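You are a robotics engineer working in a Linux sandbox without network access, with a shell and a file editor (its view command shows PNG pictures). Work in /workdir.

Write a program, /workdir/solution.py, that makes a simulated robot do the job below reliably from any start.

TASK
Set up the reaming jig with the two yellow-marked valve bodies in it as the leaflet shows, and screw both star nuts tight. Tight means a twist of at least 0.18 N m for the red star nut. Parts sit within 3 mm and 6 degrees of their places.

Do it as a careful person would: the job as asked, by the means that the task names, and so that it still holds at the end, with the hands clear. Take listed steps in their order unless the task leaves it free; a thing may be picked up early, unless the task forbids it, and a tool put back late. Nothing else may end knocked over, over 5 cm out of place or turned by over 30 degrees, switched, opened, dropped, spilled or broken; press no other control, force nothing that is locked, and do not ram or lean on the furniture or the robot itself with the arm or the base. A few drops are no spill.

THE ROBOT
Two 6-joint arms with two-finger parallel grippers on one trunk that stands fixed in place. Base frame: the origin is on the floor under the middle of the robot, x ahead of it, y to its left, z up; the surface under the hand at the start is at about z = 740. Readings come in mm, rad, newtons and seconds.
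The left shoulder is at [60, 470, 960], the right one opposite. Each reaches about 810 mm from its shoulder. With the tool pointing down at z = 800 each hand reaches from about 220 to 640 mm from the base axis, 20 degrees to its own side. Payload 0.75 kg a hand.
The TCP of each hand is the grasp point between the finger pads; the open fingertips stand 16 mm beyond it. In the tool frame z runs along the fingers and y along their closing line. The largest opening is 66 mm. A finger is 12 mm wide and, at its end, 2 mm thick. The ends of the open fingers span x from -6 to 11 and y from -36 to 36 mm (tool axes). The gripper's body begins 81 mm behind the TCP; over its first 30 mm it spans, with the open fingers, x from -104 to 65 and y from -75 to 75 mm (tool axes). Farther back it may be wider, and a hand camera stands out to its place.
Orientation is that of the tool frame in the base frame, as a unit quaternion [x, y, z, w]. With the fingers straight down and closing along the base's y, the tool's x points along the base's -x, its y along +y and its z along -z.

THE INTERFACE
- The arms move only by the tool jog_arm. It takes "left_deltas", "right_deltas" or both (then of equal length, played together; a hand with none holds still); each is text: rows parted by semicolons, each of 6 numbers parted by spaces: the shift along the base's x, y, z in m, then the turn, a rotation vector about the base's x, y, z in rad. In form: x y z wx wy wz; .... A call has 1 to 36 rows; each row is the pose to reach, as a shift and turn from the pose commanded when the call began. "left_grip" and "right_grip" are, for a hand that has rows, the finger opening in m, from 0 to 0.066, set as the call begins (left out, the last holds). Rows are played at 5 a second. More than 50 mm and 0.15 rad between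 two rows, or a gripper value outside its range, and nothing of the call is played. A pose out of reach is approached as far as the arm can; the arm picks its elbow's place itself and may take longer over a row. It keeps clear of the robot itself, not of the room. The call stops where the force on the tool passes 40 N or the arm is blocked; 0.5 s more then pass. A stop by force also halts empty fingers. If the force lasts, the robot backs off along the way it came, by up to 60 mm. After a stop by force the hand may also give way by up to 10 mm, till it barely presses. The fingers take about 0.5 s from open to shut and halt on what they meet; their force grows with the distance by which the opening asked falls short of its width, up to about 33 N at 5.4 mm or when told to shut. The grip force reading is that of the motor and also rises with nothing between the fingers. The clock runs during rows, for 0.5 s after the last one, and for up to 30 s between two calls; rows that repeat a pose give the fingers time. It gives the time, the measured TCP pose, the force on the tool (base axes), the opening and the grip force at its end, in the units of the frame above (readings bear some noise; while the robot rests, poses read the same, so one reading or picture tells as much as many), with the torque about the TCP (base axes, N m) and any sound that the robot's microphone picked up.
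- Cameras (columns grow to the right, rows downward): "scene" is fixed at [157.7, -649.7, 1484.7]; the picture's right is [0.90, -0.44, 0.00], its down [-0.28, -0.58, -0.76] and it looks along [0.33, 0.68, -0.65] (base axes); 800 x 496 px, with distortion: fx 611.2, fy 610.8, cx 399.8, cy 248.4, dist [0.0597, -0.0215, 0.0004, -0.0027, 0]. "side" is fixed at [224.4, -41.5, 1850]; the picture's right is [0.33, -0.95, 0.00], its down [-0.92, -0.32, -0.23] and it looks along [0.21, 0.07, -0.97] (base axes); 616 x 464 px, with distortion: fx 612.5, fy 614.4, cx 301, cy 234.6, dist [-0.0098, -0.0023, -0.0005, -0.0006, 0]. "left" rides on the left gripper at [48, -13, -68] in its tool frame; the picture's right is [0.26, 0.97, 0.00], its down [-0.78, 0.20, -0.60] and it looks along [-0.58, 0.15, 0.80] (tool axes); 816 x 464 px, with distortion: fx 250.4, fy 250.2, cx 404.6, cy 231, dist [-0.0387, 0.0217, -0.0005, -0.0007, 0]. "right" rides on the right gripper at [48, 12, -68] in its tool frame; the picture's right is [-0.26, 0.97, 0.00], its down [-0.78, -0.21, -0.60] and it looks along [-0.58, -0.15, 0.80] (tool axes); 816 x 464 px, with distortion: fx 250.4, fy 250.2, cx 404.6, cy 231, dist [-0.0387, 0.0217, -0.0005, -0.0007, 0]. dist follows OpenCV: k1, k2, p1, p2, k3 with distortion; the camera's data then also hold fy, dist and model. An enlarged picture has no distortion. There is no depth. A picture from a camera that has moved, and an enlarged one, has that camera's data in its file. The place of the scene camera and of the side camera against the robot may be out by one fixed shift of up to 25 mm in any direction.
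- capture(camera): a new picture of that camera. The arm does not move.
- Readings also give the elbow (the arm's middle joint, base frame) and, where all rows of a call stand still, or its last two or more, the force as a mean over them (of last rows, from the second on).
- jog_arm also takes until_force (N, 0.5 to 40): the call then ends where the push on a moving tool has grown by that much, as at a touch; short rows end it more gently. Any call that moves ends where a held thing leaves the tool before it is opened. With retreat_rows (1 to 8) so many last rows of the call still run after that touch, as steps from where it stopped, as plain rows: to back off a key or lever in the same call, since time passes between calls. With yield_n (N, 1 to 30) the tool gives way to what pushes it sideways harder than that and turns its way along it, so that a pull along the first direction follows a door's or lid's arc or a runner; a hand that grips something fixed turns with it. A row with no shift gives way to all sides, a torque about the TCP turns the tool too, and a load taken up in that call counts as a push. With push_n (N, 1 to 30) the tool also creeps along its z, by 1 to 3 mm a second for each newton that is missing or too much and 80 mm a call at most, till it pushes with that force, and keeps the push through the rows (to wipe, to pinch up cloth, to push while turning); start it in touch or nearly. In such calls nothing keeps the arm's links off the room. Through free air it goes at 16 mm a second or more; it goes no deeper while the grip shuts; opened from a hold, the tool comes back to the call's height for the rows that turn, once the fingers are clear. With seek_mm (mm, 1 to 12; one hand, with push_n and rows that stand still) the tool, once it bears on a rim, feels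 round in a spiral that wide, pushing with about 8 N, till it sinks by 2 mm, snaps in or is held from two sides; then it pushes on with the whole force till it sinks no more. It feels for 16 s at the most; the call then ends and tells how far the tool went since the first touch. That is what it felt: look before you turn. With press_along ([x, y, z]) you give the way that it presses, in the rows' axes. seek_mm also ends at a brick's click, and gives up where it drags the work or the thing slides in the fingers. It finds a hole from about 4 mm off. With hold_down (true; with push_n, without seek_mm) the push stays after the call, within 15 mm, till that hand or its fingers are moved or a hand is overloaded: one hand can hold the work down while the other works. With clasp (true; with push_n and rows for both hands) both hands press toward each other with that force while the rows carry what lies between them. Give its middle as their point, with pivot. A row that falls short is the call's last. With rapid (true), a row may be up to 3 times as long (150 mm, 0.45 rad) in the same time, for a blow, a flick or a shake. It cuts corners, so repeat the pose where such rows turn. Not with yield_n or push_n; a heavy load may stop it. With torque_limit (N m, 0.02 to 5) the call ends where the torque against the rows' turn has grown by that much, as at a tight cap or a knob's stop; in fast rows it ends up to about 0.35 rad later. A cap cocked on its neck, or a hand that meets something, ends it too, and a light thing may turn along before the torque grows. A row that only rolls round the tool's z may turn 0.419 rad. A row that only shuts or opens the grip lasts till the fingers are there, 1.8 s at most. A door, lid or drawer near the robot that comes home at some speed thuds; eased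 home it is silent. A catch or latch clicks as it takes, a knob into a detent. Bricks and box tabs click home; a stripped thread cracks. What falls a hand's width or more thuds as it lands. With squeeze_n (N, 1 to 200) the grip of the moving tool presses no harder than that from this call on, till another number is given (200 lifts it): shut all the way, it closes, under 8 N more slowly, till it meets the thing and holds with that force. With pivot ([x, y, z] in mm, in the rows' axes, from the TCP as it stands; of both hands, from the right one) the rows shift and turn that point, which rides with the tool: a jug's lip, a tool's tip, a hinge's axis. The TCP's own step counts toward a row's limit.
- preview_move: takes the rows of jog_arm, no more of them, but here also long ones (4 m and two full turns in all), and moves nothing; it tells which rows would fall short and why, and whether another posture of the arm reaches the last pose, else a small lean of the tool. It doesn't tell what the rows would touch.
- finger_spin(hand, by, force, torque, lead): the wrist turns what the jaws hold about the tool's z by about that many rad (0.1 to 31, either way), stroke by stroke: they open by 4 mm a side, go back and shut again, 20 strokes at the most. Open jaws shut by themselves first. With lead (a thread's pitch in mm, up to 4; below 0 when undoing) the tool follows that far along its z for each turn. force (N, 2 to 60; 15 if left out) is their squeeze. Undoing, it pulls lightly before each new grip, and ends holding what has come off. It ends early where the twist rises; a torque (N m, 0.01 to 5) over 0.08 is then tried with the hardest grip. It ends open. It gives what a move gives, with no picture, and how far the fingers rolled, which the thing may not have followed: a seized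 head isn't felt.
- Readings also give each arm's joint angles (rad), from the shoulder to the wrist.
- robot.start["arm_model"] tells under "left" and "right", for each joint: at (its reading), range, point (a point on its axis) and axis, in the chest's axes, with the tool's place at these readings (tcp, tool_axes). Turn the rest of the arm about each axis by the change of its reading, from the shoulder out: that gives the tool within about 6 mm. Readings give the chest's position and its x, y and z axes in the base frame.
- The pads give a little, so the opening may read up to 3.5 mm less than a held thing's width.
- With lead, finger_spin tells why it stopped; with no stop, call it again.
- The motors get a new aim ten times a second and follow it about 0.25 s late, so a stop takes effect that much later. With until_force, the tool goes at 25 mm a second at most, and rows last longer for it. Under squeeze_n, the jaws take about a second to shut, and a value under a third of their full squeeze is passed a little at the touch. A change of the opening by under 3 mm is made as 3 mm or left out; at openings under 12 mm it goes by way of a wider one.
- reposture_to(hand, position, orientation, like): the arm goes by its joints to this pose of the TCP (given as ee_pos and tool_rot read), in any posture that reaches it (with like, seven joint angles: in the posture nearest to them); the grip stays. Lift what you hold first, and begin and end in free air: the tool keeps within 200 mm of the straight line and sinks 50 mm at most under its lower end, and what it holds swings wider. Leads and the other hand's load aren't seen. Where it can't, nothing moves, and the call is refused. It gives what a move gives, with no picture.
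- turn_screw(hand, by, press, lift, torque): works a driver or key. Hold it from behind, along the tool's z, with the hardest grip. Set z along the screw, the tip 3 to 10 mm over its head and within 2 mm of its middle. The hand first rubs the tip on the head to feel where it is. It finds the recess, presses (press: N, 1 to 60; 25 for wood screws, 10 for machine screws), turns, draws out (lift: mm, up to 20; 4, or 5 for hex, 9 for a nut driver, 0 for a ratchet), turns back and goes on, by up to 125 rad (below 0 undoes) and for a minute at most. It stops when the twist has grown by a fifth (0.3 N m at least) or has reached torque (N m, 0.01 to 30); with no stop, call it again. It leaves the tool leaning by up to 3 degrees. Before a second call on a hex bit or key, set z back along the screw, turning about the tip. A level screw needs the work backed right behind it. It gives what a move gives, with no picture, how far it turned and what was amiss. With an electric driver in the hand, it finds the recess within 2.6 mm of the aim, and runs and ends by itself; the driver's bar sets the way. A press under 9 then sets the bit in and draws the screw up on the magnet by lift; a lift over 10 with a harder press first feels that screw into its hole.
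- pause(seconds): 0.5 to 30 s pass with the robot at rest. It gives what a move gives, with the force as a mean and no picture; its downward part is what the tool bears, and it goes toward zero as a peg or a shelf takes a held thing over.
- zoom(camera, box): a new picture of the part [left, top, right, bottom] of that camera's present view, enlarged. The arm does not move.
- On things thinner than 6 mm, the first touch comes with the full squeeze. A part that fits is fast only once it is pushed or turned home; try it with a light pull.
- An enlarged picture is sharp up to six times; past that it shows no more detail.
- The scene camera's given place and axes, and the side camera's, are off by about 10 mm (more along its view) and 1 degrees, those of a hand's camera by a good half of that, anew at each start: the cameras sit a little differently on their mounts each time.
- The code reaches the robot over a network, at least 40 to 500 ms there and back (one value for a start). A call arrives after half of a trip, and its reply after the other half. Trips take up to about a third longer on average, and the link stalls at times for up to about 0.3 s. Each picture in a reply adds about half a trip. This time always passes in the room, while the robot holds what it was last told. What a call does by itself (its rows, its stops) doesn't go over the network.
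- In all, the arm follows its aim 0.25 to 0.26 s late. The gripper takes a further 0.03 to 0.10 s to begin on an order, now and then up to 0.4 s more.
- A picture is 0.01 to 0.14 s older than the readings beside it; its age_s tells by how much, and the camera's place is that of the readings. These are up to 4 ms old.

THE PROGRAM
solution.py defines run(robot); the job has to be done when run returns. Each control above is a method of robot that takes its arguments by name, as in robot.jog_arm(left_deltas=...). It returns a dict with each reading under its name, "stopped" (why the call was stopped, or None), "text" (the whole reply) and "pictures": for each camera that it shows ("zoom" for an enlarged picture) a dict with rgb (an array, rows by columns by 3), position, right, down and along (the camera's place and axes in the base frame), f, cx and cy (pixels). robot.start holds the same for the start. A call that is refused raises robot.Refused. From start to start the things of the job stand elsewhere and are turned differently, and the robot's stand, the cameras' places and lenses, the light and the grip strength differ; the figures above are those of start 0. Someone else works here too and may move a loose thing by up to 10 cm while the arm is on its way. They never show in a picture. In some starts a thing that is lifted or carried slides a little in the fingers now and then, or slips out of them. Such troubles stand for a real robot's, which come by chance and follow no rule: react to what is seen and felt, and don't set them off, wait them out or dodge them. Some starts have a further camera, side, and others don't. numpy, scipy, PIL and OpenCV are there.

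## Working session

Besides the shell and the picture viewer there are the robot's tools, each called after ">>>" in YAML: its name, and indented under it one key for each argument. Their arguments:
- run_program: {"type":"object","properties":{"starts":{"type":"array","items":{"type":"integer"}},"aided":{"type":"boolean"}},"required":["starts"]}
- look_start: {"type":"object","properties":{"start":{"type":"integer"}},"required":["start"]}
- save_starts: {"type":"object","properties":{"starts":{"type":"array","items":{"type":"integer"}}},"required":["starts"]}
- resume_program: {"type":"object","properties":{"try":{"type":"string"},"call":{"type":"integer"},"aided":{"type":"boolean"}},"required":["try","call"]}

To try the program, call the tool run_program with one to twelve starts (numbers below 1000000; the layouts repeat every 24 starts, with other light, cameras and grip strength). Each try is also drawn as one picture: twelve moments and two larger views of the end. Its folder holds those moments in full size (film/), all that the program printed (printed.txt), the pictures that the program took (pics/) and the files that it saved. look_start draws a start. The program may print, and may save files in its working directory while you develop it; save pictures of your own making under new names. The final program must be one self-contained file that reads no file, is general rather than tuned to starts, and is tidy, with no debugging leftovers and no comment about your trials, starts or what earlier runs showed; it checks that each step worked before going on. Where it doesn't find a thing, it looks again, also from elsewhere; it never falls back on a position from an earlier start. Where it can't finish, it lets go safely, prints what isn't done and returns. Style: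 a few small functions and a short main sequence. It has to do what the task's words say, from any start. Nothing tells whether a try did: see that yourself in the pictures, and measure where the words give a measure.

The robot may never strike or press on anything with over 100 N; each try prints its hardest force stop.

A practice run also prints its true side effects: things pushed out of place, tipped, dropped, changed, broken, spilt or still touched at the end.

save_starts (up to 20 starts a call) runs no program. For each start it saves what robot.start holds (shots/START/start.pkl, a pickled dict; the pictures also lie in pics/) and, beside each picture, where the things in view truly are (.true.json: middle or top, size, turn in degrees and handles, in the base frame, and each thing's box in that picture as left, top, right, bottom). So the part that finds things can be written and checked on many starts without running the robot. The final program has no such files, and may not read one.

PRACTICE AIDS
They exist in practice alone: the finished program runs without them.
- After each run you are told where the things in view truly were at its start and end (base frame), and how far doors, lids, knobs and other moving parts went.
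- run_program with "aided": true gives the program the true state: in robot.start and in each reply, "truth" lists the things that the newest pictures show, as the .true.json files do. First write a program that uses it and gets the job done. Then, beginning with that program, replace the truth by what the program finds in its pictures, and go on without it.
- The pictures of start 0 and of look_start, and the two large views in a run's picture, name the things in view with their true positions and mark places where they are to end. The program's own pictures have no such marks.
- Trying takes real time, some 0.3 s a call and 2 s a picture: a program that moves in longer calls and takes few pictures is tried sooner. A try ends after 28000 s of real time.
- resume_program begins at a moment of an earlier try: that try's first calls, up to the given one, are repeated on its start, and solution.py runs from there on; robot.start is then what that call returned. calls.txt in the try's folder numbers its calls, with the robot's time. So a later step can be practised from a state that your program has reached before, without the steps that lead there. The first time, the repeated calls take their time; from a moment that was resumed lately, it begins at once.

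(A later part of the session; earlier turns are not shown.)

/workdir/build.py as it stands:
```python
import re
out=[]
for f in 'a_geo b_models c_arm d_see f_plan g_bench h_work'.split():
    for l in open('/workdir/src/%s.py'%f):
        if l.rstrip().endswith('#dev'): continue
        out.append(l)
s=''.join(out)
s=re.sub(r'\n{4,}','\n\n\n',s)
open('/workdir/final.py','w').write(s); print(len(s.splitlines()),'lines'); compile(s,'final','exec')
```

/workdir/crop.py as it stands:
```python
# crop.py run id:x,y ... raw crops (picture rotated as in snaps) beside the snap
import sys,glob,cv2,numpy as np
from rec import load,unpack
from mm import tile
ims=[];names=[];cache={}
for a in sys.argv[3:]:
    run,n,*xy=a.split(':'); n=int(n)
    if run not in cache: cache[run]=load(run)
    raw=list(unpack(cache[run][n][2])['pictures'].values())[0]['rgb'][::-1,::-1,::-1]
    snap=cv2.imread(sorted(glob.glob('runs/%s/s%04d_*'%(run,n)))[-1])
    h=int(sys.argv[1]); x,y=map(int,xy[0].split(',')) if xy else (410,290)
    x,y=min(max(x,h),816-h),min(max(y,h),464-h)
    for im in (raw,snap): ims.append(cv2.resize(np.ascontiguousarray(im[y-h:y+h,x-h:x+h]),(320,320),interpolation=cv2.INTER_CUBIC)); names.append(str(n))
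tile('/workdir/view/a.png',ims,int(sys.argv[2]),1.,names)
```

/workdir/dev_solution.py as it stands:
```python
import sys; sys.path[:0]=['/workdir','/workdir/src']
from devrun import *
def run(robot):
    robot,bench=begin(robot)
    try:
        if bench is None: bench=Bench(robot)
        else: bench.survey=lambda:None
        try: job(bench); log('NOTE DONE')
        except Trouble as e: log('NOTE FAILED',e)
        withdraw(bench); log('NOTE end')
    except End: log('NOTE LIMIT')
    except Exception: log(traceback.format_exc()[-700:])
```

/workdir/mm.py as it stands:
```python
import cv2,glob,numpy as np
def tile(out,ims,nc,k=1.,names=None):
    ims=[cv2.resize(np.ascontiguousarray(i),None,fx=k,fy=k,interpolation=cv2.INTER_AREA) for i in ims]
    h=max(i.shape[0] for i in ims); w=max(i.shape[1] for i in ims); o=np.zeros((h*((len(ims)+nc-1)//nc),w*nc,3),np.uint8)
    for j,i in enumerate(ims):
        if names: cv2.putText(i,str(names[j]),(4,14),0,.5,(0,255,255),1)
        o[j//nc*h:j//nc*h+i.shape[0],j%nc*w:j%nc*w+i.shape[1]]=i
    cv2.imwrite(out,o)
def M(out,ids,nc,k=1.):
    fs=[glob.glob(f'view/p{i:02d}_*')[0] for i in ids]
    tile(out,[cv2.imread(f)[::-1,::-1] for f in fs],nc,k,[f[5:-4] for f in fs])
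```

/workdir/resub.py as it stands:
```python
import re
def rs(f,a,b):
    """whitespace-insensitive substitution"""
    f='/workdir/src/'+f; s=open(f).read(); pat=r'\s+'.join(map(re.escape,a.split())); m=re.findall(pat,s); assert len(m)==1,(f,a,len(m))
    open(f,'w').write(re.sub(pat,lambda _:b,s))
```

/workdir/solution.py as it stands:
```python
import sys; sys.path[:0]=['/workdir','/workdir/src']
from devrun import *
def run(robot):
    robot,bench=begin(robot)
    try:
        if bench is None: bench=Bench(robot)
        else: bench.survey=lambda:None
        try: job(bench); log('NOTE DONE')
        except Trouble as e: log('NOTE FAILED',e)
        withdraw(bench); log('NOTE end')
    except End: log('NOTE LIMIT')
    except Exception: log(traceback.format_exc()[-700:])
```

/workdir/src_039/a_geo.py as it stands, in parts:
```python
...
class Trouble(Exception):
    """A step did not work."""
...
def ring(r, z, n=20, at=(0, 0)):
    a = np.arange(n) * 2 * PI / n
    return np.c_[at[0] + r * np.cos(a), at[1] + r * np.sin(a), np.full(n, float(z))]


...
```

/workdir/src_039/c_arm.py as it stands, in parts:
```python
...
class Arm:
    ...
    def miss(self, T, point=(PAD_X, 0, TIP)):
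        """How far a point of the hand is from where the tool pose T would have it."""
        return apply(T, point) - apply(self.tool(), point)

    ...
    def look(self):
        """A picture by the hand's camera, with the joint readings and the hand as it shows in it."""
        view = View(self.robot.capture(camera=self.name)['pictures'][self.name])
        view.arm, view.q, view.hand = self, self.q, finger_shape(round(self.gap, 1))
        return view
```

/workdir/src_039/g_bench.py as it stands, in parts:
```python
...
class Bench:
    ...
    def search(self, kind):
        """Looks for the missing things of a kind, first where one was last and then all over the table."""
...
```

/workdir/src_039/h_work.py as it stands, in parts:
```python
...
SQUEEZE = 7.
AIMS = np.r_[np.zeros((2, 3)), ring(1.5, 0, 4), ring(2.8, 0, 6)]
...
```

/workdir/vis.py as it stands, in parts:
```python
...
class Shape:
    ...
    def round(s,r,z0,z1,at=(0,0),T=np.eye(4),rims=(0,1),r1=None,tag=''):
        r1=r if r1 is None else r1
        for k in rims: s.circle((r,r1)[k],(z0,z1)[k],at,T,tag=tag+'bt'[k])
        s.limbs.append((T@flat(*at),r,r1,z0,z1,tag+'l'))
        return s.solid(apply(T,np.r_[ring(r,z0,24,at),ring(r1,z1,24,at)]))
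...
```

View /workdir/view/a.png

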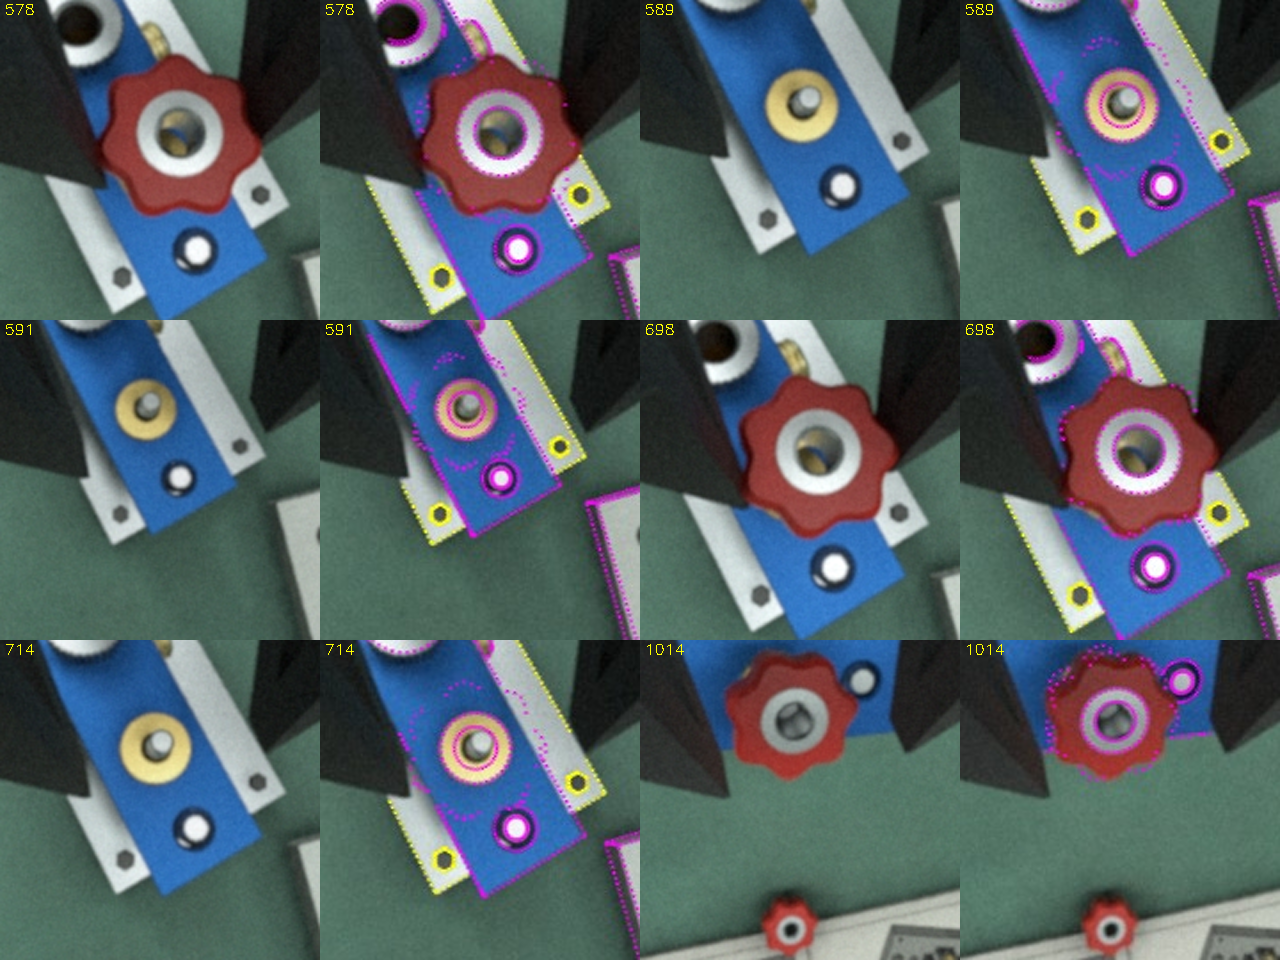

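```bash
cd /workdir; cat > t48.py <<'E'
# final lowering height vs outcome
import glob,re,numpy as np,collections
R=collections.defaultdict(list)
for f in sorted(glob.glob('runs/03[5-8]_*/log.txt')+glob.glob('runs/04*/log.txt')):
    kind=None;low=[];res=None
    def flush():
        if kind and low: R[kind].append((f[5:17],low,res))
    for l in open(f):
        if ' MOVE ' in l:
            flush(); low=[];res=None
            kind=re.search(r'MOVE ([a-z ]+) <',l)[1]
            if 'relay' in l: kind=None
        elif '  lower ' in l and res is None:
            t=np.array([[float(x) for x in m.split()] for m in re.findall(r'\[([^\]]+)\]',l)]); low.append((int(l.split()[0]),t))
        elif '  seat ' in l and low and res is None: res='ok'
        elif 'TROUBLE' in l and low and res in(None,'ok'): res=l.split('TROUBLE')[1].strip()[-14:]
    flush()
if __name__=='__main__':
  for k,rs in R.items():
    h=np.array([-r[1][-1][1][-1][2] for r in rs]); ok=np.array([r[2]=='ok' for r in rs])
    bins=[-9,0,1,2,3,4,5,7,10,40]
    print(k,len(rs),'retries',sum(len(r[1])>1 for r in rs),'ok',np.histogram(h[ok],bins)[0],'bad',np.histogram(h[~ok],bins)[0])
    for r,hh,o in zip(rs,h,ok):
        if hh>1.5 or (not o): print('    ',r[0],r[1][-1][0],len(r[1]),r[1][-1][1][-1],r[2])
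E
python t48.py | cut -c1-130 | head -90
```

```text
washer 73 retries 4 ok [66  4  0  0  0  0  0  0  0] bad [2 1 0 0 0 0 0 0 0]
     037_start146 499 1 [0.  0.2 0.2] ake the washer
     037_start146 763 1 [-1.  -0.8  0.5] ake the washer
     037_start146 1032 1 [ 0.2 -0.   0. ] ake the washer
star nut 69 retries 1 ok [57  7  0  0  0  1  0  0  0] bad [2 0 0 0 0 2 0 0 0]
     036_start125 574 1 [-1.3 -0.5  1.7] arm fell short
     038_start182 612 1 [-1.1  1.5 -4.1] ok
     040_start223 586 1 [-5.1 -2.7 -4.7] ot in its seat
     040_start223 711 1 [-2.8 -0.9 -4.5] ot in its seat
     040_start223 1011 1 [ 0.5 -0.7  2.2] e the star nut
vee block 288 retries 13 ok [271   3   1   2   3   2   0   0   0] bad [4 0 0 1 1 0 0 0 0]
     036_start123 165 1 [-0.6  3.5 -2.3] ok
     037_start150 176 1 [-1.9  1.1 -1.8] ok
     037_start157 262 1 [-1.8  0.8 -4.2] ok
     037_start159 184 1 [-1.3 -1.4 -3.9] ok
     037_start159 250 1 [-1.4 -1.6 -2.6] None
     037_start162 395 1 [-0.3  0.2  0.4] lock was found
     037_start164 159 1 [-1.3  0.5 -4. ] ok
     037_start165 145 1 [-0.9 -0.5 -3.2] ok
     038_start172 108 1 [-2.2 -0.2  0.3] ot in its seat
     038_start183 262 1 [-0.5  0.2  0.9]  the vee block
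     040_start212 232 10 [0.7 0.5 0.2] ot in its seat
     040_start217 114 1 [-0.9  2.  -3.3] ok
     040_start223 181 1 [-4.8 -3.2 -3.3] ot in its seat
     040_start223 218 1 [-1.1 -1.5 -2.7] ok
guide pillar 91 retries 7 ok [54 30  3  0  0  0  0  0  0] bad [4 0 0 0 0 0 0 0 0]
     037_start157 499 1 [ 0.1 -0.5  1.3] llar was found
     037_start166 380 1 [-1.8 -1.3  0.2] llar was found
     038_start189 531 1 [-0.5 -0.   0.6] the valve body
     038_start190 381 1 [-1.6 -0.8  0.2] llar was found
valve body 95 retries 4 ok [26 38 11  2  2  2  0  0  0] bad [1 1 2 1 6 2 1 0 0]
     036_start123 286 1 [-3.1 -3.3 -3.7] ot in its seat
     036_start123 368 1 [-3.9  1.3 -4.4] ot in its seat
     036_start123 401 1 [-4.5 -0.1 -3.6] ot in its seat
     036_start123 434 1 [-4.7  0.1 -3.1] ot in its seat
     036_start123 464 1 [-3.7  0.9 -3.2] ot in its seat
     036_start123 497 1 [-4.9  0.9 -2.9] ot in its seat
     036_start123 532 1 [-4.7  0.4 -3. ] ot in its seat
     036_start123 565 1 [-4.5  0.6 -3.2] ot in its seat
     036_start129 271 1 [-2.6 -2.5 -1.6] ok
     036_start139 283 1 [-4.1 -4.5 -2.1] ok
     037_start164 490 1 [-1.3 -0.3 -1.1] body was found
     037_start167 322 4 [-4.2 -3.  -4.7] ok
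     038_start180 400 1 [-1.8 -1.8 -3.1] ok
     038_start189 784 1 [-2.2 -2.8 -0.5] ot in its seat
     038_start189 819 1 [-0.6 -0.1  0.2] the valve body
     038_start189 988 1 [-3.  -4.9 -1.5] the valve body
     038_start190 792 7 [-2.5  0.6 -6.7] out of reach
     040_start215 256 1 [-2.8 -3.7 -1.9] ok
     040_start215 329 7 [-3.5 -2.4 -4.1] ok
     040_start216 318 1 [ 0.6 -4.5 -3.4] ok
     040_start220 358 2 [-4.1 -0.6 -4.8] out of reach
     040_start220 393 1 [-4.2 -4.9 -2.2] ok
bridge plate 40 retries 1 ok [33  6  1  0  0  0  0  0  0] bad [0 0 0 0 0 0 0 0 0]
     037_start146 611 1 [-0.4  0.4 -1.7] ok
guide bush 78 retries 4 ok [52 23  1  0  1  0  0  0  0] bad [1 0 0 0 0 0 0 0 0]
     037_start146 978 1 [-1.5  1.1 -3. ] ok
     037_start151 569 1 [0.5 1.6 3.4] None
```

```bash
cd /workdir; python - <<'E'
from t48 import R
for r in R['valve body']:
    if r[0] in('040_start215','040_start216','040_start220','038_start180','037_start167'):
        for n,t in r[1][:3]: print(r[0][-3:],n,len(r[1]),r[2],' '.join('%.1f,%.1f,%.1f'%tuple(x) for x in t if x[2]>-10))
E
awk '$1>=240 && $1<=335' runs/040_start215/log.txt | grep -E "in hand|seat|MOVE" | cut -c1-200; awk '$1>=330 && $1<=400' runs/040_start220/log.txt | grep -E "in hand|seat|MOVE|TROU" | cut -c1-200;  awk '$1>=505 && $1<=565' runs/040_start223/log.txt | grep -E "in hand|seat|lower" | cut -c1-330
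```

```text
167 269 1 ok 1.3,2.2,-8.0 0.7,-1.3,-3.5 -0.1,-0.6,-0.2 -1.0,-1.1,-0.3 -1.0,-1.5,-0.3 -0.9,-1.6,-0.1 -1.3,-2.0,-0.3 -1.3,-2.1,-0.4
167 294 4 ok 0.3,-0.0,-9.4 0.2,-1.1,-6.6 -0.9,-1.2,-5.5 -1.6,-1.6,-5.6 -2.1,-1.6,-5.5 -2.2,-1.7,-5.5 -2.7,-2.7,-5.6
167 302 4 ok -0.3,1.1,-9.5 -0.7,0.3,-9.4 0.7,-1.7,-6.5 -0.5,-3.3,-6.3 -0.4,-3.2,-6.2 -0.4,-3.2,-6.1
167 309 4 ok 1.7,0.1,-8.9 -0.2,-1.5,-6.5 -0.8,-2.3,-6.4 -0.9,-1.9,-6.2 -1.1,-2.1,-6.2
180 400 1 ok 0.2,1.4,-9.4 -1.8,-1.9,-9.4 -1.4,-0.0,-7.6 1.0,0.5,-4.2 0.4,0.1,-3.7 -0.5,-0.7,-3.5 -0.9,-1.1,-3.3 -1.4,-1.4,-3.0 -1.8,-1.8,-3.1
180 424 1 ok 1.1,2.8,-7.2 1.0,1.0,-4.3 2.0,0.7,-1.0 1.3,-0.2,-0.0 1.1,-0.2,-0.0 1.1,-0.1,0.0
215 256 1 ok 1.6,1.9,-7.8 -1.1,-1.0,-7.5 -0.6,-1.4,-5.9 -0.1,-1.0,-3.9 -0.1,0.1,-0.9 -1.7,-1.7,-1.3 -1.8,-2.3,-1.5 -2.0,-2.2,-1.6 -2.6,-3.4,-2.0 -2.8,-3.7,-1.9
215 277 7 ok 0.3,2.1,-8.6 0.4,2.1,-7.1 -0.9,-0.5,-7.0 -1.0,-0.6,-6.9 -1.4,-1.0,-6.9
215 284 7 ok 2.1,0.8,-7.8 -0.4,-0.6,-5.7 -0.5,-0.6,-5.8 -0.7,-0.8,-5.8 -0.8,-0.8,-5.7
215 291 7 ok -1.2,0.7,-5.7 -2.6,0.5,-5.7 -2.8,0.3,-5.6 -2.9,0.3,-5.6
216 288 1 ok 1.0,-1.3,-5.5 0.4,-0.5,-2.8 0.8,-1.0,-0.8 -0.5,-0.5,0.1
216 318 1 ok 0.8,1.5,-7.3 0.8,-1.5,-5.2 1.5,-2.5,-4.6 1.5,-2.8,-4.5 1.3,-3.7,-4.2 1.1,-3.9,-4.1 0.9,-4.0,-3.7 0.6,-4.5,-3.4
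220 347 2 out of reach -0.2,0.5,-9.2 -1.0,-0.0,-8.2 -1.3,-0.1,-8.1 -1.7,-0.2,-7.6 -1.9,-0.3,-7.4
220 358 2 out of reach 1.2,-0.1,-9.8 0.3,-0.2,-8.2 -0.4,0.9,-7.3 -1.6,-0.2,-5.6 -3.0,0.0,-5.2 -2.8,-0.2,-5.4 -1.0,1.3,-4.9 -3.3,0.7,-5.2 -4.1,-0.6,-4.8
220 393 1 ok 0.9,1.8,-9.2 -0.5,-0.7,-9.3 -0.2,0.9,-5.2 0.1,1.5,-1.9 -1.7,-1.4,-1.1 -1.7,-1.5,-1.5 -1.7,-1.7,-1.6 -2.6,-2.5,-1.3 -3.9,-4.5,-2.2 -4.2,-4.9,-2.2
220 423 1 ok -1.1,-0.4,-7.9 -0.4,0.4,-5.7 0.3,0.9,-3.2 -0.3,0.9,-0.9 0.1,0.7,-0.2 0.0,0.7,-0.0 -0.0,-0.2,0.4
 246   520   in hand 0.92 [0.1 0.3 -0.5] [0.3 0.2 0.0] 27.60
 259   537   seat 0.94 [-0.5 0.5 0.7] 0.15
 259   537 MOVE valve body <652.9 -73.4 739.3 y-4.2 t0.3> [50.0 10.0] <533.9 11.4 773.0 y-89.2 t0.0> right 27 5.20 <648.8 -85.4 791.2 y86.1 t42.8> <522.9 11.3 823.6 y0.8 t41.0>
 272   572   in hand 0.73 [-1.9 0.1 3.6] [0.3 5.6 0.4] 27.00
 279   581   in hand 0.76 [-0.1 -0.1 0.6] [0.7 3.8 -0.4] 27.00
 286   591   in hand 0.75 [0.1 0.0 -0.2] [0.3 0.1 -0.0] 27.00
 293   600   in hand 0.73 [0.2 -0.0 -0.1] [1.0 1.1 -0.6] 27.00
 302   612   in hand 0.75 [-0.1 -0.0 0.4] [1.5 0.6 -0.6] 27.00
 312   626   in hand 0.72 [-0.0 -0.0 0.1] [-0.0 -2.9 -0.1] 27.00
 321   638   in hand 0.77 [0.1 0.0 -0.1] [0.4 0.0 -0.1] 27.00
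 332   654   seat 0.93 [0.0 -0.2 0.5] 0.05
 332   654 MOVE bridge plate <383.6 59.2 739.3 y91.7 t0.8> [0.0 10.0] <533.3 61.4 824.0 y-89.2 t0.0> left 40 1.67 <383.2 67.6 756.6 y-88.6 t23.4> <533.2 69.6 841.4 y-89.2 t23.0>
 342   838   in hand 0.62 [-0.8 0.8 1.8] [0.8 5.6 -2.1] 26.80
 349   849   in hand 0.66 [-0.0 -0.3 0.7] [2.3 4.3 -0.7] 26.80
 360   868   in hand 0.69 [-0.0 -0.0 0.1] [1.7 -0.0 -2.8] 26.80
 360   868 TROUBLE out of reach
 364   883   in hand 0.72 [0.0 0.0 -0.6] [1.5 -3.6 -1.3] 26.80
 371   896 MOVE valve body <313.7 -347.0 741.5 y137.0 t0.6> [-50.0 10.0] <523.4 -7.5 773.0 y-91.2 t0.0> right 27 1.47 <315.4 -337.8 793.7 y-103.3 t29.8> <515.1 -12.1 825.2 y28.8 t30.0>
 382   919   in hand 0.96 [0.7 0.1 -0.7] [-0.2 -0.2 0.4] 27.60
 396   940   seat 0.95 [-0.5 0.3 1.3] 0.86
 396   940 MOVE valve body <598.9 -188.7 739.7 y118.0 t0.4> [50.0 10.0] <521.3 -107.5 773.0 y-91.2 t0.0> right 27 3.19 <592.9 -187.0 795.0 y-47.1 t15.4> <522.6 -112.5 826.6 y103.8 t8.0>
 400   949 TROUBLE the valve body lies otherwise
 400   949 MOVE valve body <599.0 -189.0 741.0 y-152.6 t0.3> [50.0 10.0] <521.3 -107.5 773.0 y-91.2 t0.0> right 27 1.14 <598.9 -188.8 796.2 y-167.5 t15.8> <521.2 -107.8 828.2 y-106.2 t16.0>
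 505   993   lower [-0.8 1.0 -23.9] [-0.2 -1.3 -17.3] [0.5 -1.4 -14.9] [0.7 1.0 -12.2] [0.5 0.8 -12.5] [0.4 0.5 -12.6] [-0.8 -0.7 -9.8] [-0.2 -0.4 -8.5] [-0.7 -0.3 -6.5] [-0.9 -0.3 -4.6] [-0.6 -0.5 -1.3] [-1.3 -0.7 -1.0] [-1.5 -0.7 -0.9] [-1.6 -0.7 -0.9] [-2.5 -1.2 -0.8] [-2.7 -1.3 -0.7]
 508   998   seat 0.59 [-0.7 1.1 0.3] 4.31
 522  1027   in hand 0.96 [-0.6 -0.2 1.2] [0.3 -3.0 0.1] 22.50
 533  1042   lower [1.4 0.5 -36.4] [-1.1 1.4 -29.2] [-0.8 0.8 -28.4] [1.3 0.0 -27.8] [0.7 -0.1 -25.8] [-1.0 0.2 -24.0] [0.1 0.5 -18.9] [0.7 -0.2 -16.4] [0.6 0.1 -11.8] [0.2 0.1 -6.0] [0.6 -0.0 -1.3] [0.3 0.1 1.5]
 536  1045   seat 0.99 [0.0 -0.5 -1.1] 3.23
 549  1069   in hand 0.81 [-0.1 -0.3 0.2] [-0.1 -2.4 0.0] 22.70
 562  1086   lower [-0.2 0.5 -35.6] [1.3 0.9 -26.8] [2.1 -0.8 -25.0] [-1.6 0.5 -24.7] [-0.3 -0.7 -25.9] [-0.9 -0.5 -23.8] [-0.6 -0.5 -21.8] [-0.4 -0.2 -19.9] [-0.5 -0.2 -17.7] [-1.2 -0.3 -16.0] [-0.9 -0.3 -11.8] [-1.1 -0.4 -7.5] [-1.0 -0.1 -2.7] [-1.0 -0.3 1.1]
 565  1089   seat 0.90 [-0.4 -0.1 0.2] 2.01
```

```bash
cd /workdir; awk '$1>=140 && $1<=262' runs/040_start212/log.txt | grep -E "in hand|seat|MOVE|TROU|lower|locate|gripped|NOTE" | sed -E 's/lower.*(\[[^]]*\] \[[^]]*\])$/lower \1/' | cut -c1-190; echo; awk '$1>=325 && $1<=343' runs/040_start220/log.txt | grep -E "in hand|MOVE|locate|gripped|fits" | cut -c1-200; grep -n "valve" runs/040_start220/log.txt | head -12 | cut -c1-120
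```

```text
 140   253   lower [-2.5 1.9 -7.2] [-2.5 1.9 -7.1]
 142   255   in hand 0.41 [0.1 -0.3 -0.4] [0.4 0.5 -1.4] 32.20
 151   266   lower [-0.2 0.1 -7.1] [-0.4 0.1 -6.8]
 153   268   in hand 0.41 [0.3 0.0 -0.6] [0.2 4.0 -0.3] 31.90
 160   277   lower [-1.9 0.6 -6.8] [-2.0 0.7 -6.8]
 162   278   in hand 0.42 [0.3 0.0 -0.5] [-0.5 1.0 -0.3] 31.90
 170   289   lower [-1.6 0.0 -8.0] [-1.9 0.1 -8.0]
 172   290   in hand 0.42 [0.0 -0.1 -0.8] [-0.2 0.9 -0.1] 31.90
 179   300   lower [-2.5 1.2 -8.1] [-2.5 1.3 -8.1]
 181   301   in hand 0.49 [0.6 -0.1 -0.4] [0.9 5.6 -1.0] 31.90
 188   311   lower [-1.3 0.8 -7.2] [-2.4 0.9 -7.2]
 190   312   in hand 0.39 [-0.4 0.1 0.8] [-0.1 0.8 1.8] 31.90
 199   324   lower [-1.1 2.2 -6.1] [-1.2 2.3 -6.1]
 201   326   in hand 0.37 [-0.5 0.4 0.1] [-0.7 -2.5 1.4] 31.60
 210   337   lower [-1.8 1.1 -7.9] [-2.3 2.1 -7.5]
 212   339   in hand 0.39 [1.2 -0.1 -1.1] [-0.3 -3.0 1.1] 31.60
 221   351   lower [-1.6 1.5 -7.9] [-2.0 1.6 -8.1]
 223   352   in hand 0.45 [0.6 1.3 1.3] [0.1 -3.0 1.0] 31.60
 232   364   lower [-0.0 0.6 -1.7] [0.7 0.5 0.2]
 235   368   seat 0.34 [-0.4 1.8 1.5] 1.60
 237   371   seat 0.37 [-2.9 1.9 10.9] 5.06
 237   371 TROUBLE the vee block is not in its seat
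 250   394 NOTE examined 3 0.77 <514.6 200.4 756.6 y-85.5 t62.8> [-0.0 0.9 0.5] 
 250   394 MOVE vee block <514.6 200.4 756.6 y-85.5 t62.8> relay <340.0 370.0 740.0 y90.0 t0.0> left 30 11.14 <494.2 199.2 781.2 y-161.1 t20.2> <351.1 370.0 768.1 y180.0 t41.0>
 253   409   locate <514.6 200.4 756.6 y-85.5 t62.8> <515.6 203.5 756.6 y-86.5 t61.2> 0.91
 259   418   gripped 30.20 30 [2.5 3.4 0.9]

 326   786 MOVE valve body <724.0 -404.8 738.1 y-30.2 t0.1> [-50.0 10.0] <523.4 -7.5 773.0 y-91.2 t0.0> right 27 4.60 <715.7 -413.4 790.7 y59.8 t39.0> <512.8 -7.3 824.2 y-1.2 t37.0>
 332   811   fits 0.87 0.86
 332   811   locate <724.0 -404.8 738.1 y-30.2 t0.1> <724.9 -404.1 740.8 y-29.4 t0.1> 0.87
 337   821   gripped 29.10 27 [0.0 -0.6 -0.0]
 342   838   in hand 0.62 [-0.8 0.8 1.8] [0.8 5.6 -2.1] 26.80
22:  32    64   new valve body <600.7 -193.0 737.6 y-150.6 t0.1> 858.76 []
24:  32    64   new valve body <723.9 -407.0 738.8 y-32.1 t0.0> 1246.14 []
171: 326   786 MOVE valve body <724.0 -404.8 738.1 y-30.2 t0.1> [-50.0 10.0] <523.4 -7.5 773.0 y-91.2 t0.0> right 27 4.6
188: 371   896 MOVE valve body <313.7 -347.0 741.5 y137.0 t0.6> [-50.0 10.0] <523.4 -7.5 773.0 y-91.2 t0.0> right 27 1.4
198: 396   940 MOVE valve body <598.9 -188.7 739.7 y118.0 t0.4> [50.0 10.0] <521.3 -107.5 773.0 y-91.2 t0.0> right 27 3.
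202: 400   949 TROUBLE the valve body lies otherwise
203: 400   949 MOVE valve body <599.0 -189.0 741.0 y-152.6 t0.3> [50.0 10.0] <521.3 -107.5 773.0 y-91.2 t0.0> right 27 1
```

```bash
cd /workdir; awk '$1>=110 && $1<=140' runs/040_start212/log.txt | grep -E "in hand|seat|MOVE|TROU|locate|gripped|NOTE" | cut -c1-220; cat > t49.py <<'E'
# first in-hand fit and gap vs outcome
import glob,re,numpy as np,collections
R=collections.defaultdict(list)
for f in sorted(glob.glob('runs/03[5-8]_*/log.txt')+glob.glob('runs/04*/log.txt')):
    cur=None
    for l in open(f):
        w=l.split()
        if ' MOVE ' in l:
            cur=dict(f=f[5:17],n=int(w[0]),relay='relay' in l,hand=[],low=0,res='',width=float(re.search(r'(left|right) (\d+)',l)[2])); R[re.search(r'MOVE ([a-z ]+) <',l)[1]].append(cur)
        elif cur is None or cur['res']: pass
        elif 'in hand' in l: cur['hand'].append((float(w[4]),float(w[-1])))
        elif '  lower ' in l: cur['low']+=1
        elif 'TROUBLE' in l: cur['res']=l.split('TROUBLE')[1].strip()[-16:]
for k,rs in R.items():
    rs=[r for r in rs if r['hand'] and not r['relay']]
    s=np.array([r['hand'][0][0] for r in rs]); g=np.array([r['hand'][0][1]-r['width'] for r in rs])
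    print(k,len(rs),'share pct',np.percentile(s,[1,5,25,50]).round(2),'gap',np.percentile(g,[1,25,50,75,95,99]).round(1))
    for r,a,b in zip(rs,s,g):
        if r['low']>2 or a<.6 or b>np.median(g)+1.6: print('    ',r['f'],r['n'],'%.2f %.1f'%(a,b),r['low'],r['res'])
E
python t49.py
```

```text
 110   208   in hand 0.86 [-0.4 0.2 -0.7] [-0.2 -0.1 -0.1] 13.90
 120   221   seat 0.85 [1.4 0.9 -1.9] 0.57
 120   221 MOVE vee block <467.3 81.3 738.8 y70.7 t0.2> [-50.0 -17.0] <506.5 201.6 753.0 y-87.1 t0.0> left 30 4.80 <466.9 81.4 771.5 y179.7 t16.1> <506.2 201.6 785.7 y-177.1 t16.0>
 124   230   locate <467.3 81.3 738.8 y70.7 t0.2> <467.8 82.3 738.4 y70.4 t0.3> 0.80
 129   238   gripped 32.20 30 [1.1 -0.3 1.2]
 133   244   in hand 0.40 [-1.9 -1.3 -1.1] [-0.6 4.2 1.8] 32.20
washer 73 share pct [0.74 0.79 0.86 0.91] gap [-1.7 -1.6 -1.4 -1.2 -1.  -1. ]
     040_start213 428 0.99 -1.4 3 
star nut 69 share pct [0.77 0.82 0.88 0.93] gap [-3.3 -3.  -2.8 -2.5 -2.2 -1.8]
vee block 288 share pct [0.44 0.74 0.85 0.9 ] gap [-0.8 -0.6 -0.4 -0.3 -0.1  1.9]
     036_start123 143 0.56 0.7 1 
     037_start151 218 0.45 1.9 5 
     037_start157 198 0.92 -0.1 3 
     037_start159 232 0.35 2.8 0 w in the fingers
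     038_start183 48 0.59 -0.6 1 
     040_start212 120 0.40 2.2 10  not in its seat
     040_start223 158 0.40 1.9 1  not in its seat
guide pillar 91 share pct [0.72 0.74 0.82 0.88] gap [-1.4 -1.1 -1.  -0.9 -0.7 -0.7]
     036_start137 162 0.89 -1.2 3 
valve body 95 share pct [0.62 0.66 0.74 0.82] gap [-0.3 -0.2  0.3  0.6  0.7  0.7]
     036_start136 346 0.59 -0.1 1 
     037_start167 272 0.67 -0.1 4 
     038_start190 724 0.65 -0.2 7 out of reach
     040_start215 259 0.73 0.0 7 
bridge plate 40 share pct [0.79 0.81 0.88 0.92] gap [-0.5 -0.4 -0.3 -0.3 -0.2  0. ]
guide bush 79 share pct [0.49 0.67 0.75 0.84] gap [-2.1 -1.9 -1.6 -1.4 -1.1 -0.8]
     036_start121 356 0.98 -1.6 4 
     036_start139 359 0.53 0.1 1 
     037_start151 548 0.33 -1.9 0 w in the fingers
```

```bash
cd /workdir; awk '$1>=158 && $1<=175' runs/040_start223/log.txt | grep -E "in hand|MOVE|locate|gripped" | cut -c1-220;awk '$1>=218 && $1<=235' runs/037_start151/log.txt | grep -E "in hand|MOVE|locate|gripped" | cut -c1-220; awk '$1>=232 && $1<=250' runs/037_start159/log.txt | grep -E "in hand|MOVE|locate|gripped" | cut -c1-220; ls runs/040_start223/s01[67]*; python crop.py 80 4 040_start212:124:410,290 040_start212:133:410,270 040_start212:162:410,270 040_start223:171:410,270
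```

```text
 158   345 MOVE vee block <637.5 -238.8 738.5 y11.8 t0.6> [-23.0 10.0] <529.4 -129.7 753.0 y2.8 t0.0> right 30 4.18 <637.2 -238.9 771.2 y-97.0 t15.7> <529.4 -130.0 785.7 y-87.2 t16.0>
 162   355   locate <637.5 -238.8 738.5 y11.8 t0.6> <635.4 -235.4 738.3 y12.0 t0.5> 0.87
 167   363   gripped 31.90 30 [0.4 -0.1 1.2]
 171   370   in hand 0.40 [0.6 1.0 1.2] [0.2 -2.4 0.2] 31.90
 218   471 MOVE vee block <635.8 -238.6 739.1 y11.8 t0.2> [-23.0 10.0] <528.7 -130.4 753.0 y2.8 t0.0> right 30 4.90 <635.4 -240.4 772.1 y-97.0 t22.9> <528.8 -132.3 786.0 y-87.2 t23.0>
 222   479   locate <635.8 -238.6 739.1 y11.8 t0.2> <634.8 -236.9 739.5 y11.8 t0.1> 0.95
 225   484   gripped 31.90 30 [-1.4 0.7 0.2]
 229   491   in hand 0.45 [-0.6 1.0 -2.5] [-0.4 3.1 -4.0] 31.90
 232   461 MOVE vee block <631.2 -58.7 738.9 y75.2 t0.4> [-50.0 -17.0] <502.9 -5.0 753.0 y-84.1 t0.0> right 30 8.79 <621.2 -62.1 770.1 y4.3 t32.2> <493.5 -6.0 782.7 y5.9 t30.0>
 236   473   locate <631.2 -58.7 738.9 y75.2 t0.4> <628.6 -57.4 739.7 y75.9 t0.5> 0.99
 239   479   gripped 33.00 30 [-1.4 -2.1 -1.9]
 243   486   in hand 0.35 [-0.8 0.2 2.4] [-0.7 3.0 2.5] 32.80
 246   492   in hand 0.25 [-1.5 0.1 -0.1] [-0.5 -0.2 1.6] 32.80
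runs/040_start223/s0162_locate.jpg
runs/040_start223/s0171_above.jpg
```

View /workdir/view/a.png

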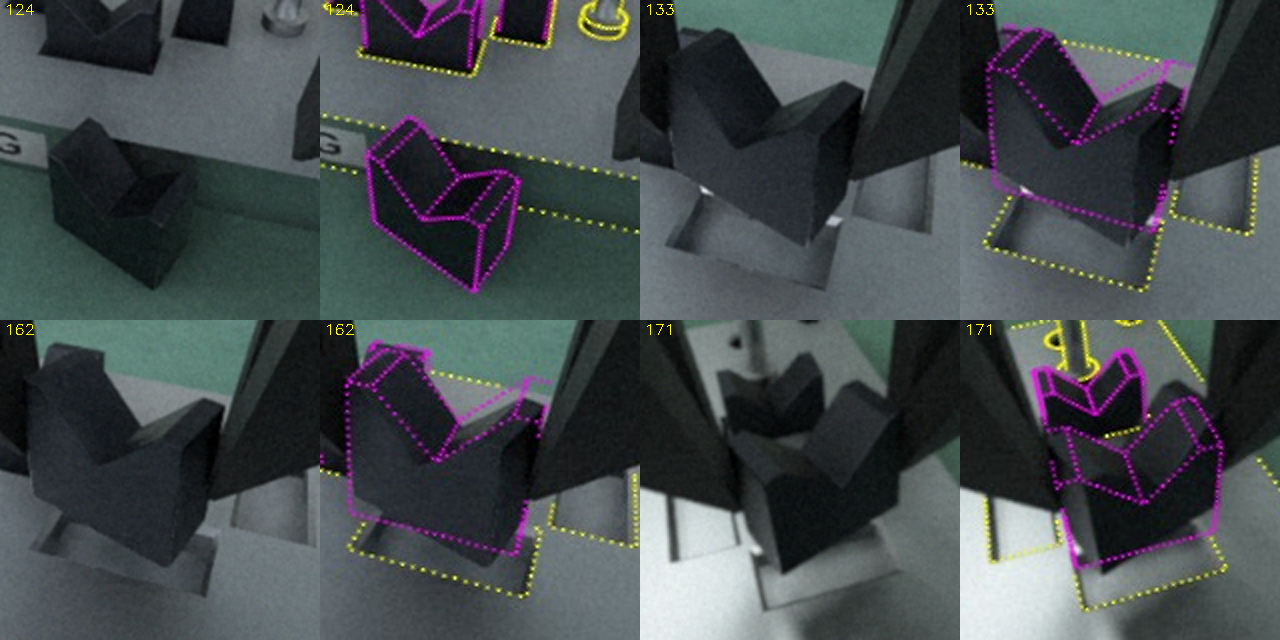

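```bash
cd /workdir; python - <<'E'
import sys; sys.path.insert(0,'/workdir')
from resub import rs
rs('h_work.py',"""if height < 0 or stalls > (1 if not entry else 4 if inside else 2):""",
"""if height < 0 or stalls > (1 if height < 2 or not entry else 4 if inside else 2):""")
rs('h_work.py',"""shift = (ring(1.2, 0, 3)[stalls % 3] * (stalls > 0) - miss * (.6, .6, 0)) * inside""",
"""shift = (ring(1.2, 0, 3)[stalls % 3] * (stalls > 0) - miss.clip(-2, 2) * (.6, .6, 0)) * inside""")
rs('h_work.py',"""for offset in AIMS:
        view = bench.look(arm)""",
"""for tries, offset in enumerate(AIMS):
        if entry and arm.gap > arm.opening + SQUEEZE + 1.3:
            raise Trouble(f'the {kind.name} is askew in the fingers')
        view = bench.look(arm)""")
rs('h_work.py',"""if height < max(.6 * entry, 3):
            return""",
"""# The rim of a shallow seat is only a little higher than its bottom.
        if height < (2 + tries / 4 if 0 < entry < 10 else max(.6 * entry, 3)):
            return""")
E
sed -n '/^def lower/,/^def seen_in/p' src/h_work.py | grep -v '#dev'
```

```text
def lower(arm, place, entry):
    """Lowers the held thing in light steps till it sinks no more. Gives how far above its place it stays."""
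    tool, foot = place @ inv(arm.grasp), apply(arm.grasp, (0, 0, arm.held.kind.corners[:, 2].min()))
    stalls = 0
    for _ in range(30):
        miss = arm.miss(tool, foot)
        height, inside = -miss[2], -miss[2] < entry - 2.5
        if height < 0 or stalls > (1 if height < 2 or not entry else 4 if inside else 2):
            break
        if height > entry + 4.5 or (entry and height > entry + 1 and norm(miss[:2]) > .9 and not stalls):
            level = max(min(entry + 3, height), height - 7)
        else:
            level = max(height - (6 if height < entry - 6 and not stalls else 3.2 + stalls / 2), -3)
        shift = (ring(1.2, 0, 3)[stalls % 3] * (stalls > 0) - miss.clip(-2, 2) * (.6, .6, 0)) * inside
        arm.slide(pose(shift) @ raised(tool, level), touching=level < entry + 1 or stalls > 0)
        stalls = stalls + 1 if level < height - 2 and height + arm.miss(tool, foot)[2] < .6 else 0
    return height


def let_go(bench, arm):
    """Opens the fingers where the thing stands, and lifts them off it."""
    thing, tool = arm.held, arm.tool()
    thing.place = tool @ arm.grasp
    bench.things.append(thing)
    arm.held = None
    arm.grip(arm.gap + 2 + PUTTING_PLAY)
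    top = apply(thing.place, thing.kind.corners)[:, 2].max()
    arm.slide(raised(tool, top + 16 - apply(tool, PAD)[2]))
    return thing


def put(bench, arm, place, tool, entry):
    """Carries the held thing to a place and lets it in, aiming anew where it stays on a rim."""
    kind, blocked = arm.held.kind, 0
    place = kind.turned(place, tool @ arm.grasp, kind.choice)
    bench.travel(arm, raised(place @ inv(arm.grasp), entry + 14))
    for tries, offset in enumerate(AIMS):
        if entry and arm.gap > arm.opening + SQUEEZE + 1.3:
            raise Trouble(f'the {kind.name} is askew in the fingers')
        view = bench.look(arm)
        if not check_grasp(view) and (entry or arm.empty()):
            raise Trouble(f'the {kind.name} does not show in the fingers')
        seen = view.jig @ inv(bench.jig.place) @ place if view.jig is not None and entry else place
        if not entry and kind.shape.distance(apply(inv(place), bench.points())) < 5:
            raise Trouble('the place is not free')
        height = lower(arm, pose(offset) @ seen, entry)
        # The rim of a shallow seat is only a little higher than its bottom.
        if height < (2 + tries / 4 if 0 < entry < 10 else max(.6 * entry, 3)):
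            return
        arm.slide(raised(place @ inv(arm.grasp), max(entry, height) + 8), touching=True)
        blocked += height > entry + 6
        if blocked > 1:
            break
    raise Trouble(f'the {kind.name} does not go in')


def seen_in_seat(bench, arm, thing):
```

```bash
cd /workdir; python build.py; cmp solution.py dev_solution.py; rm -rf runs/03[0-4]_*/pics
```

```text
1979 lines
```

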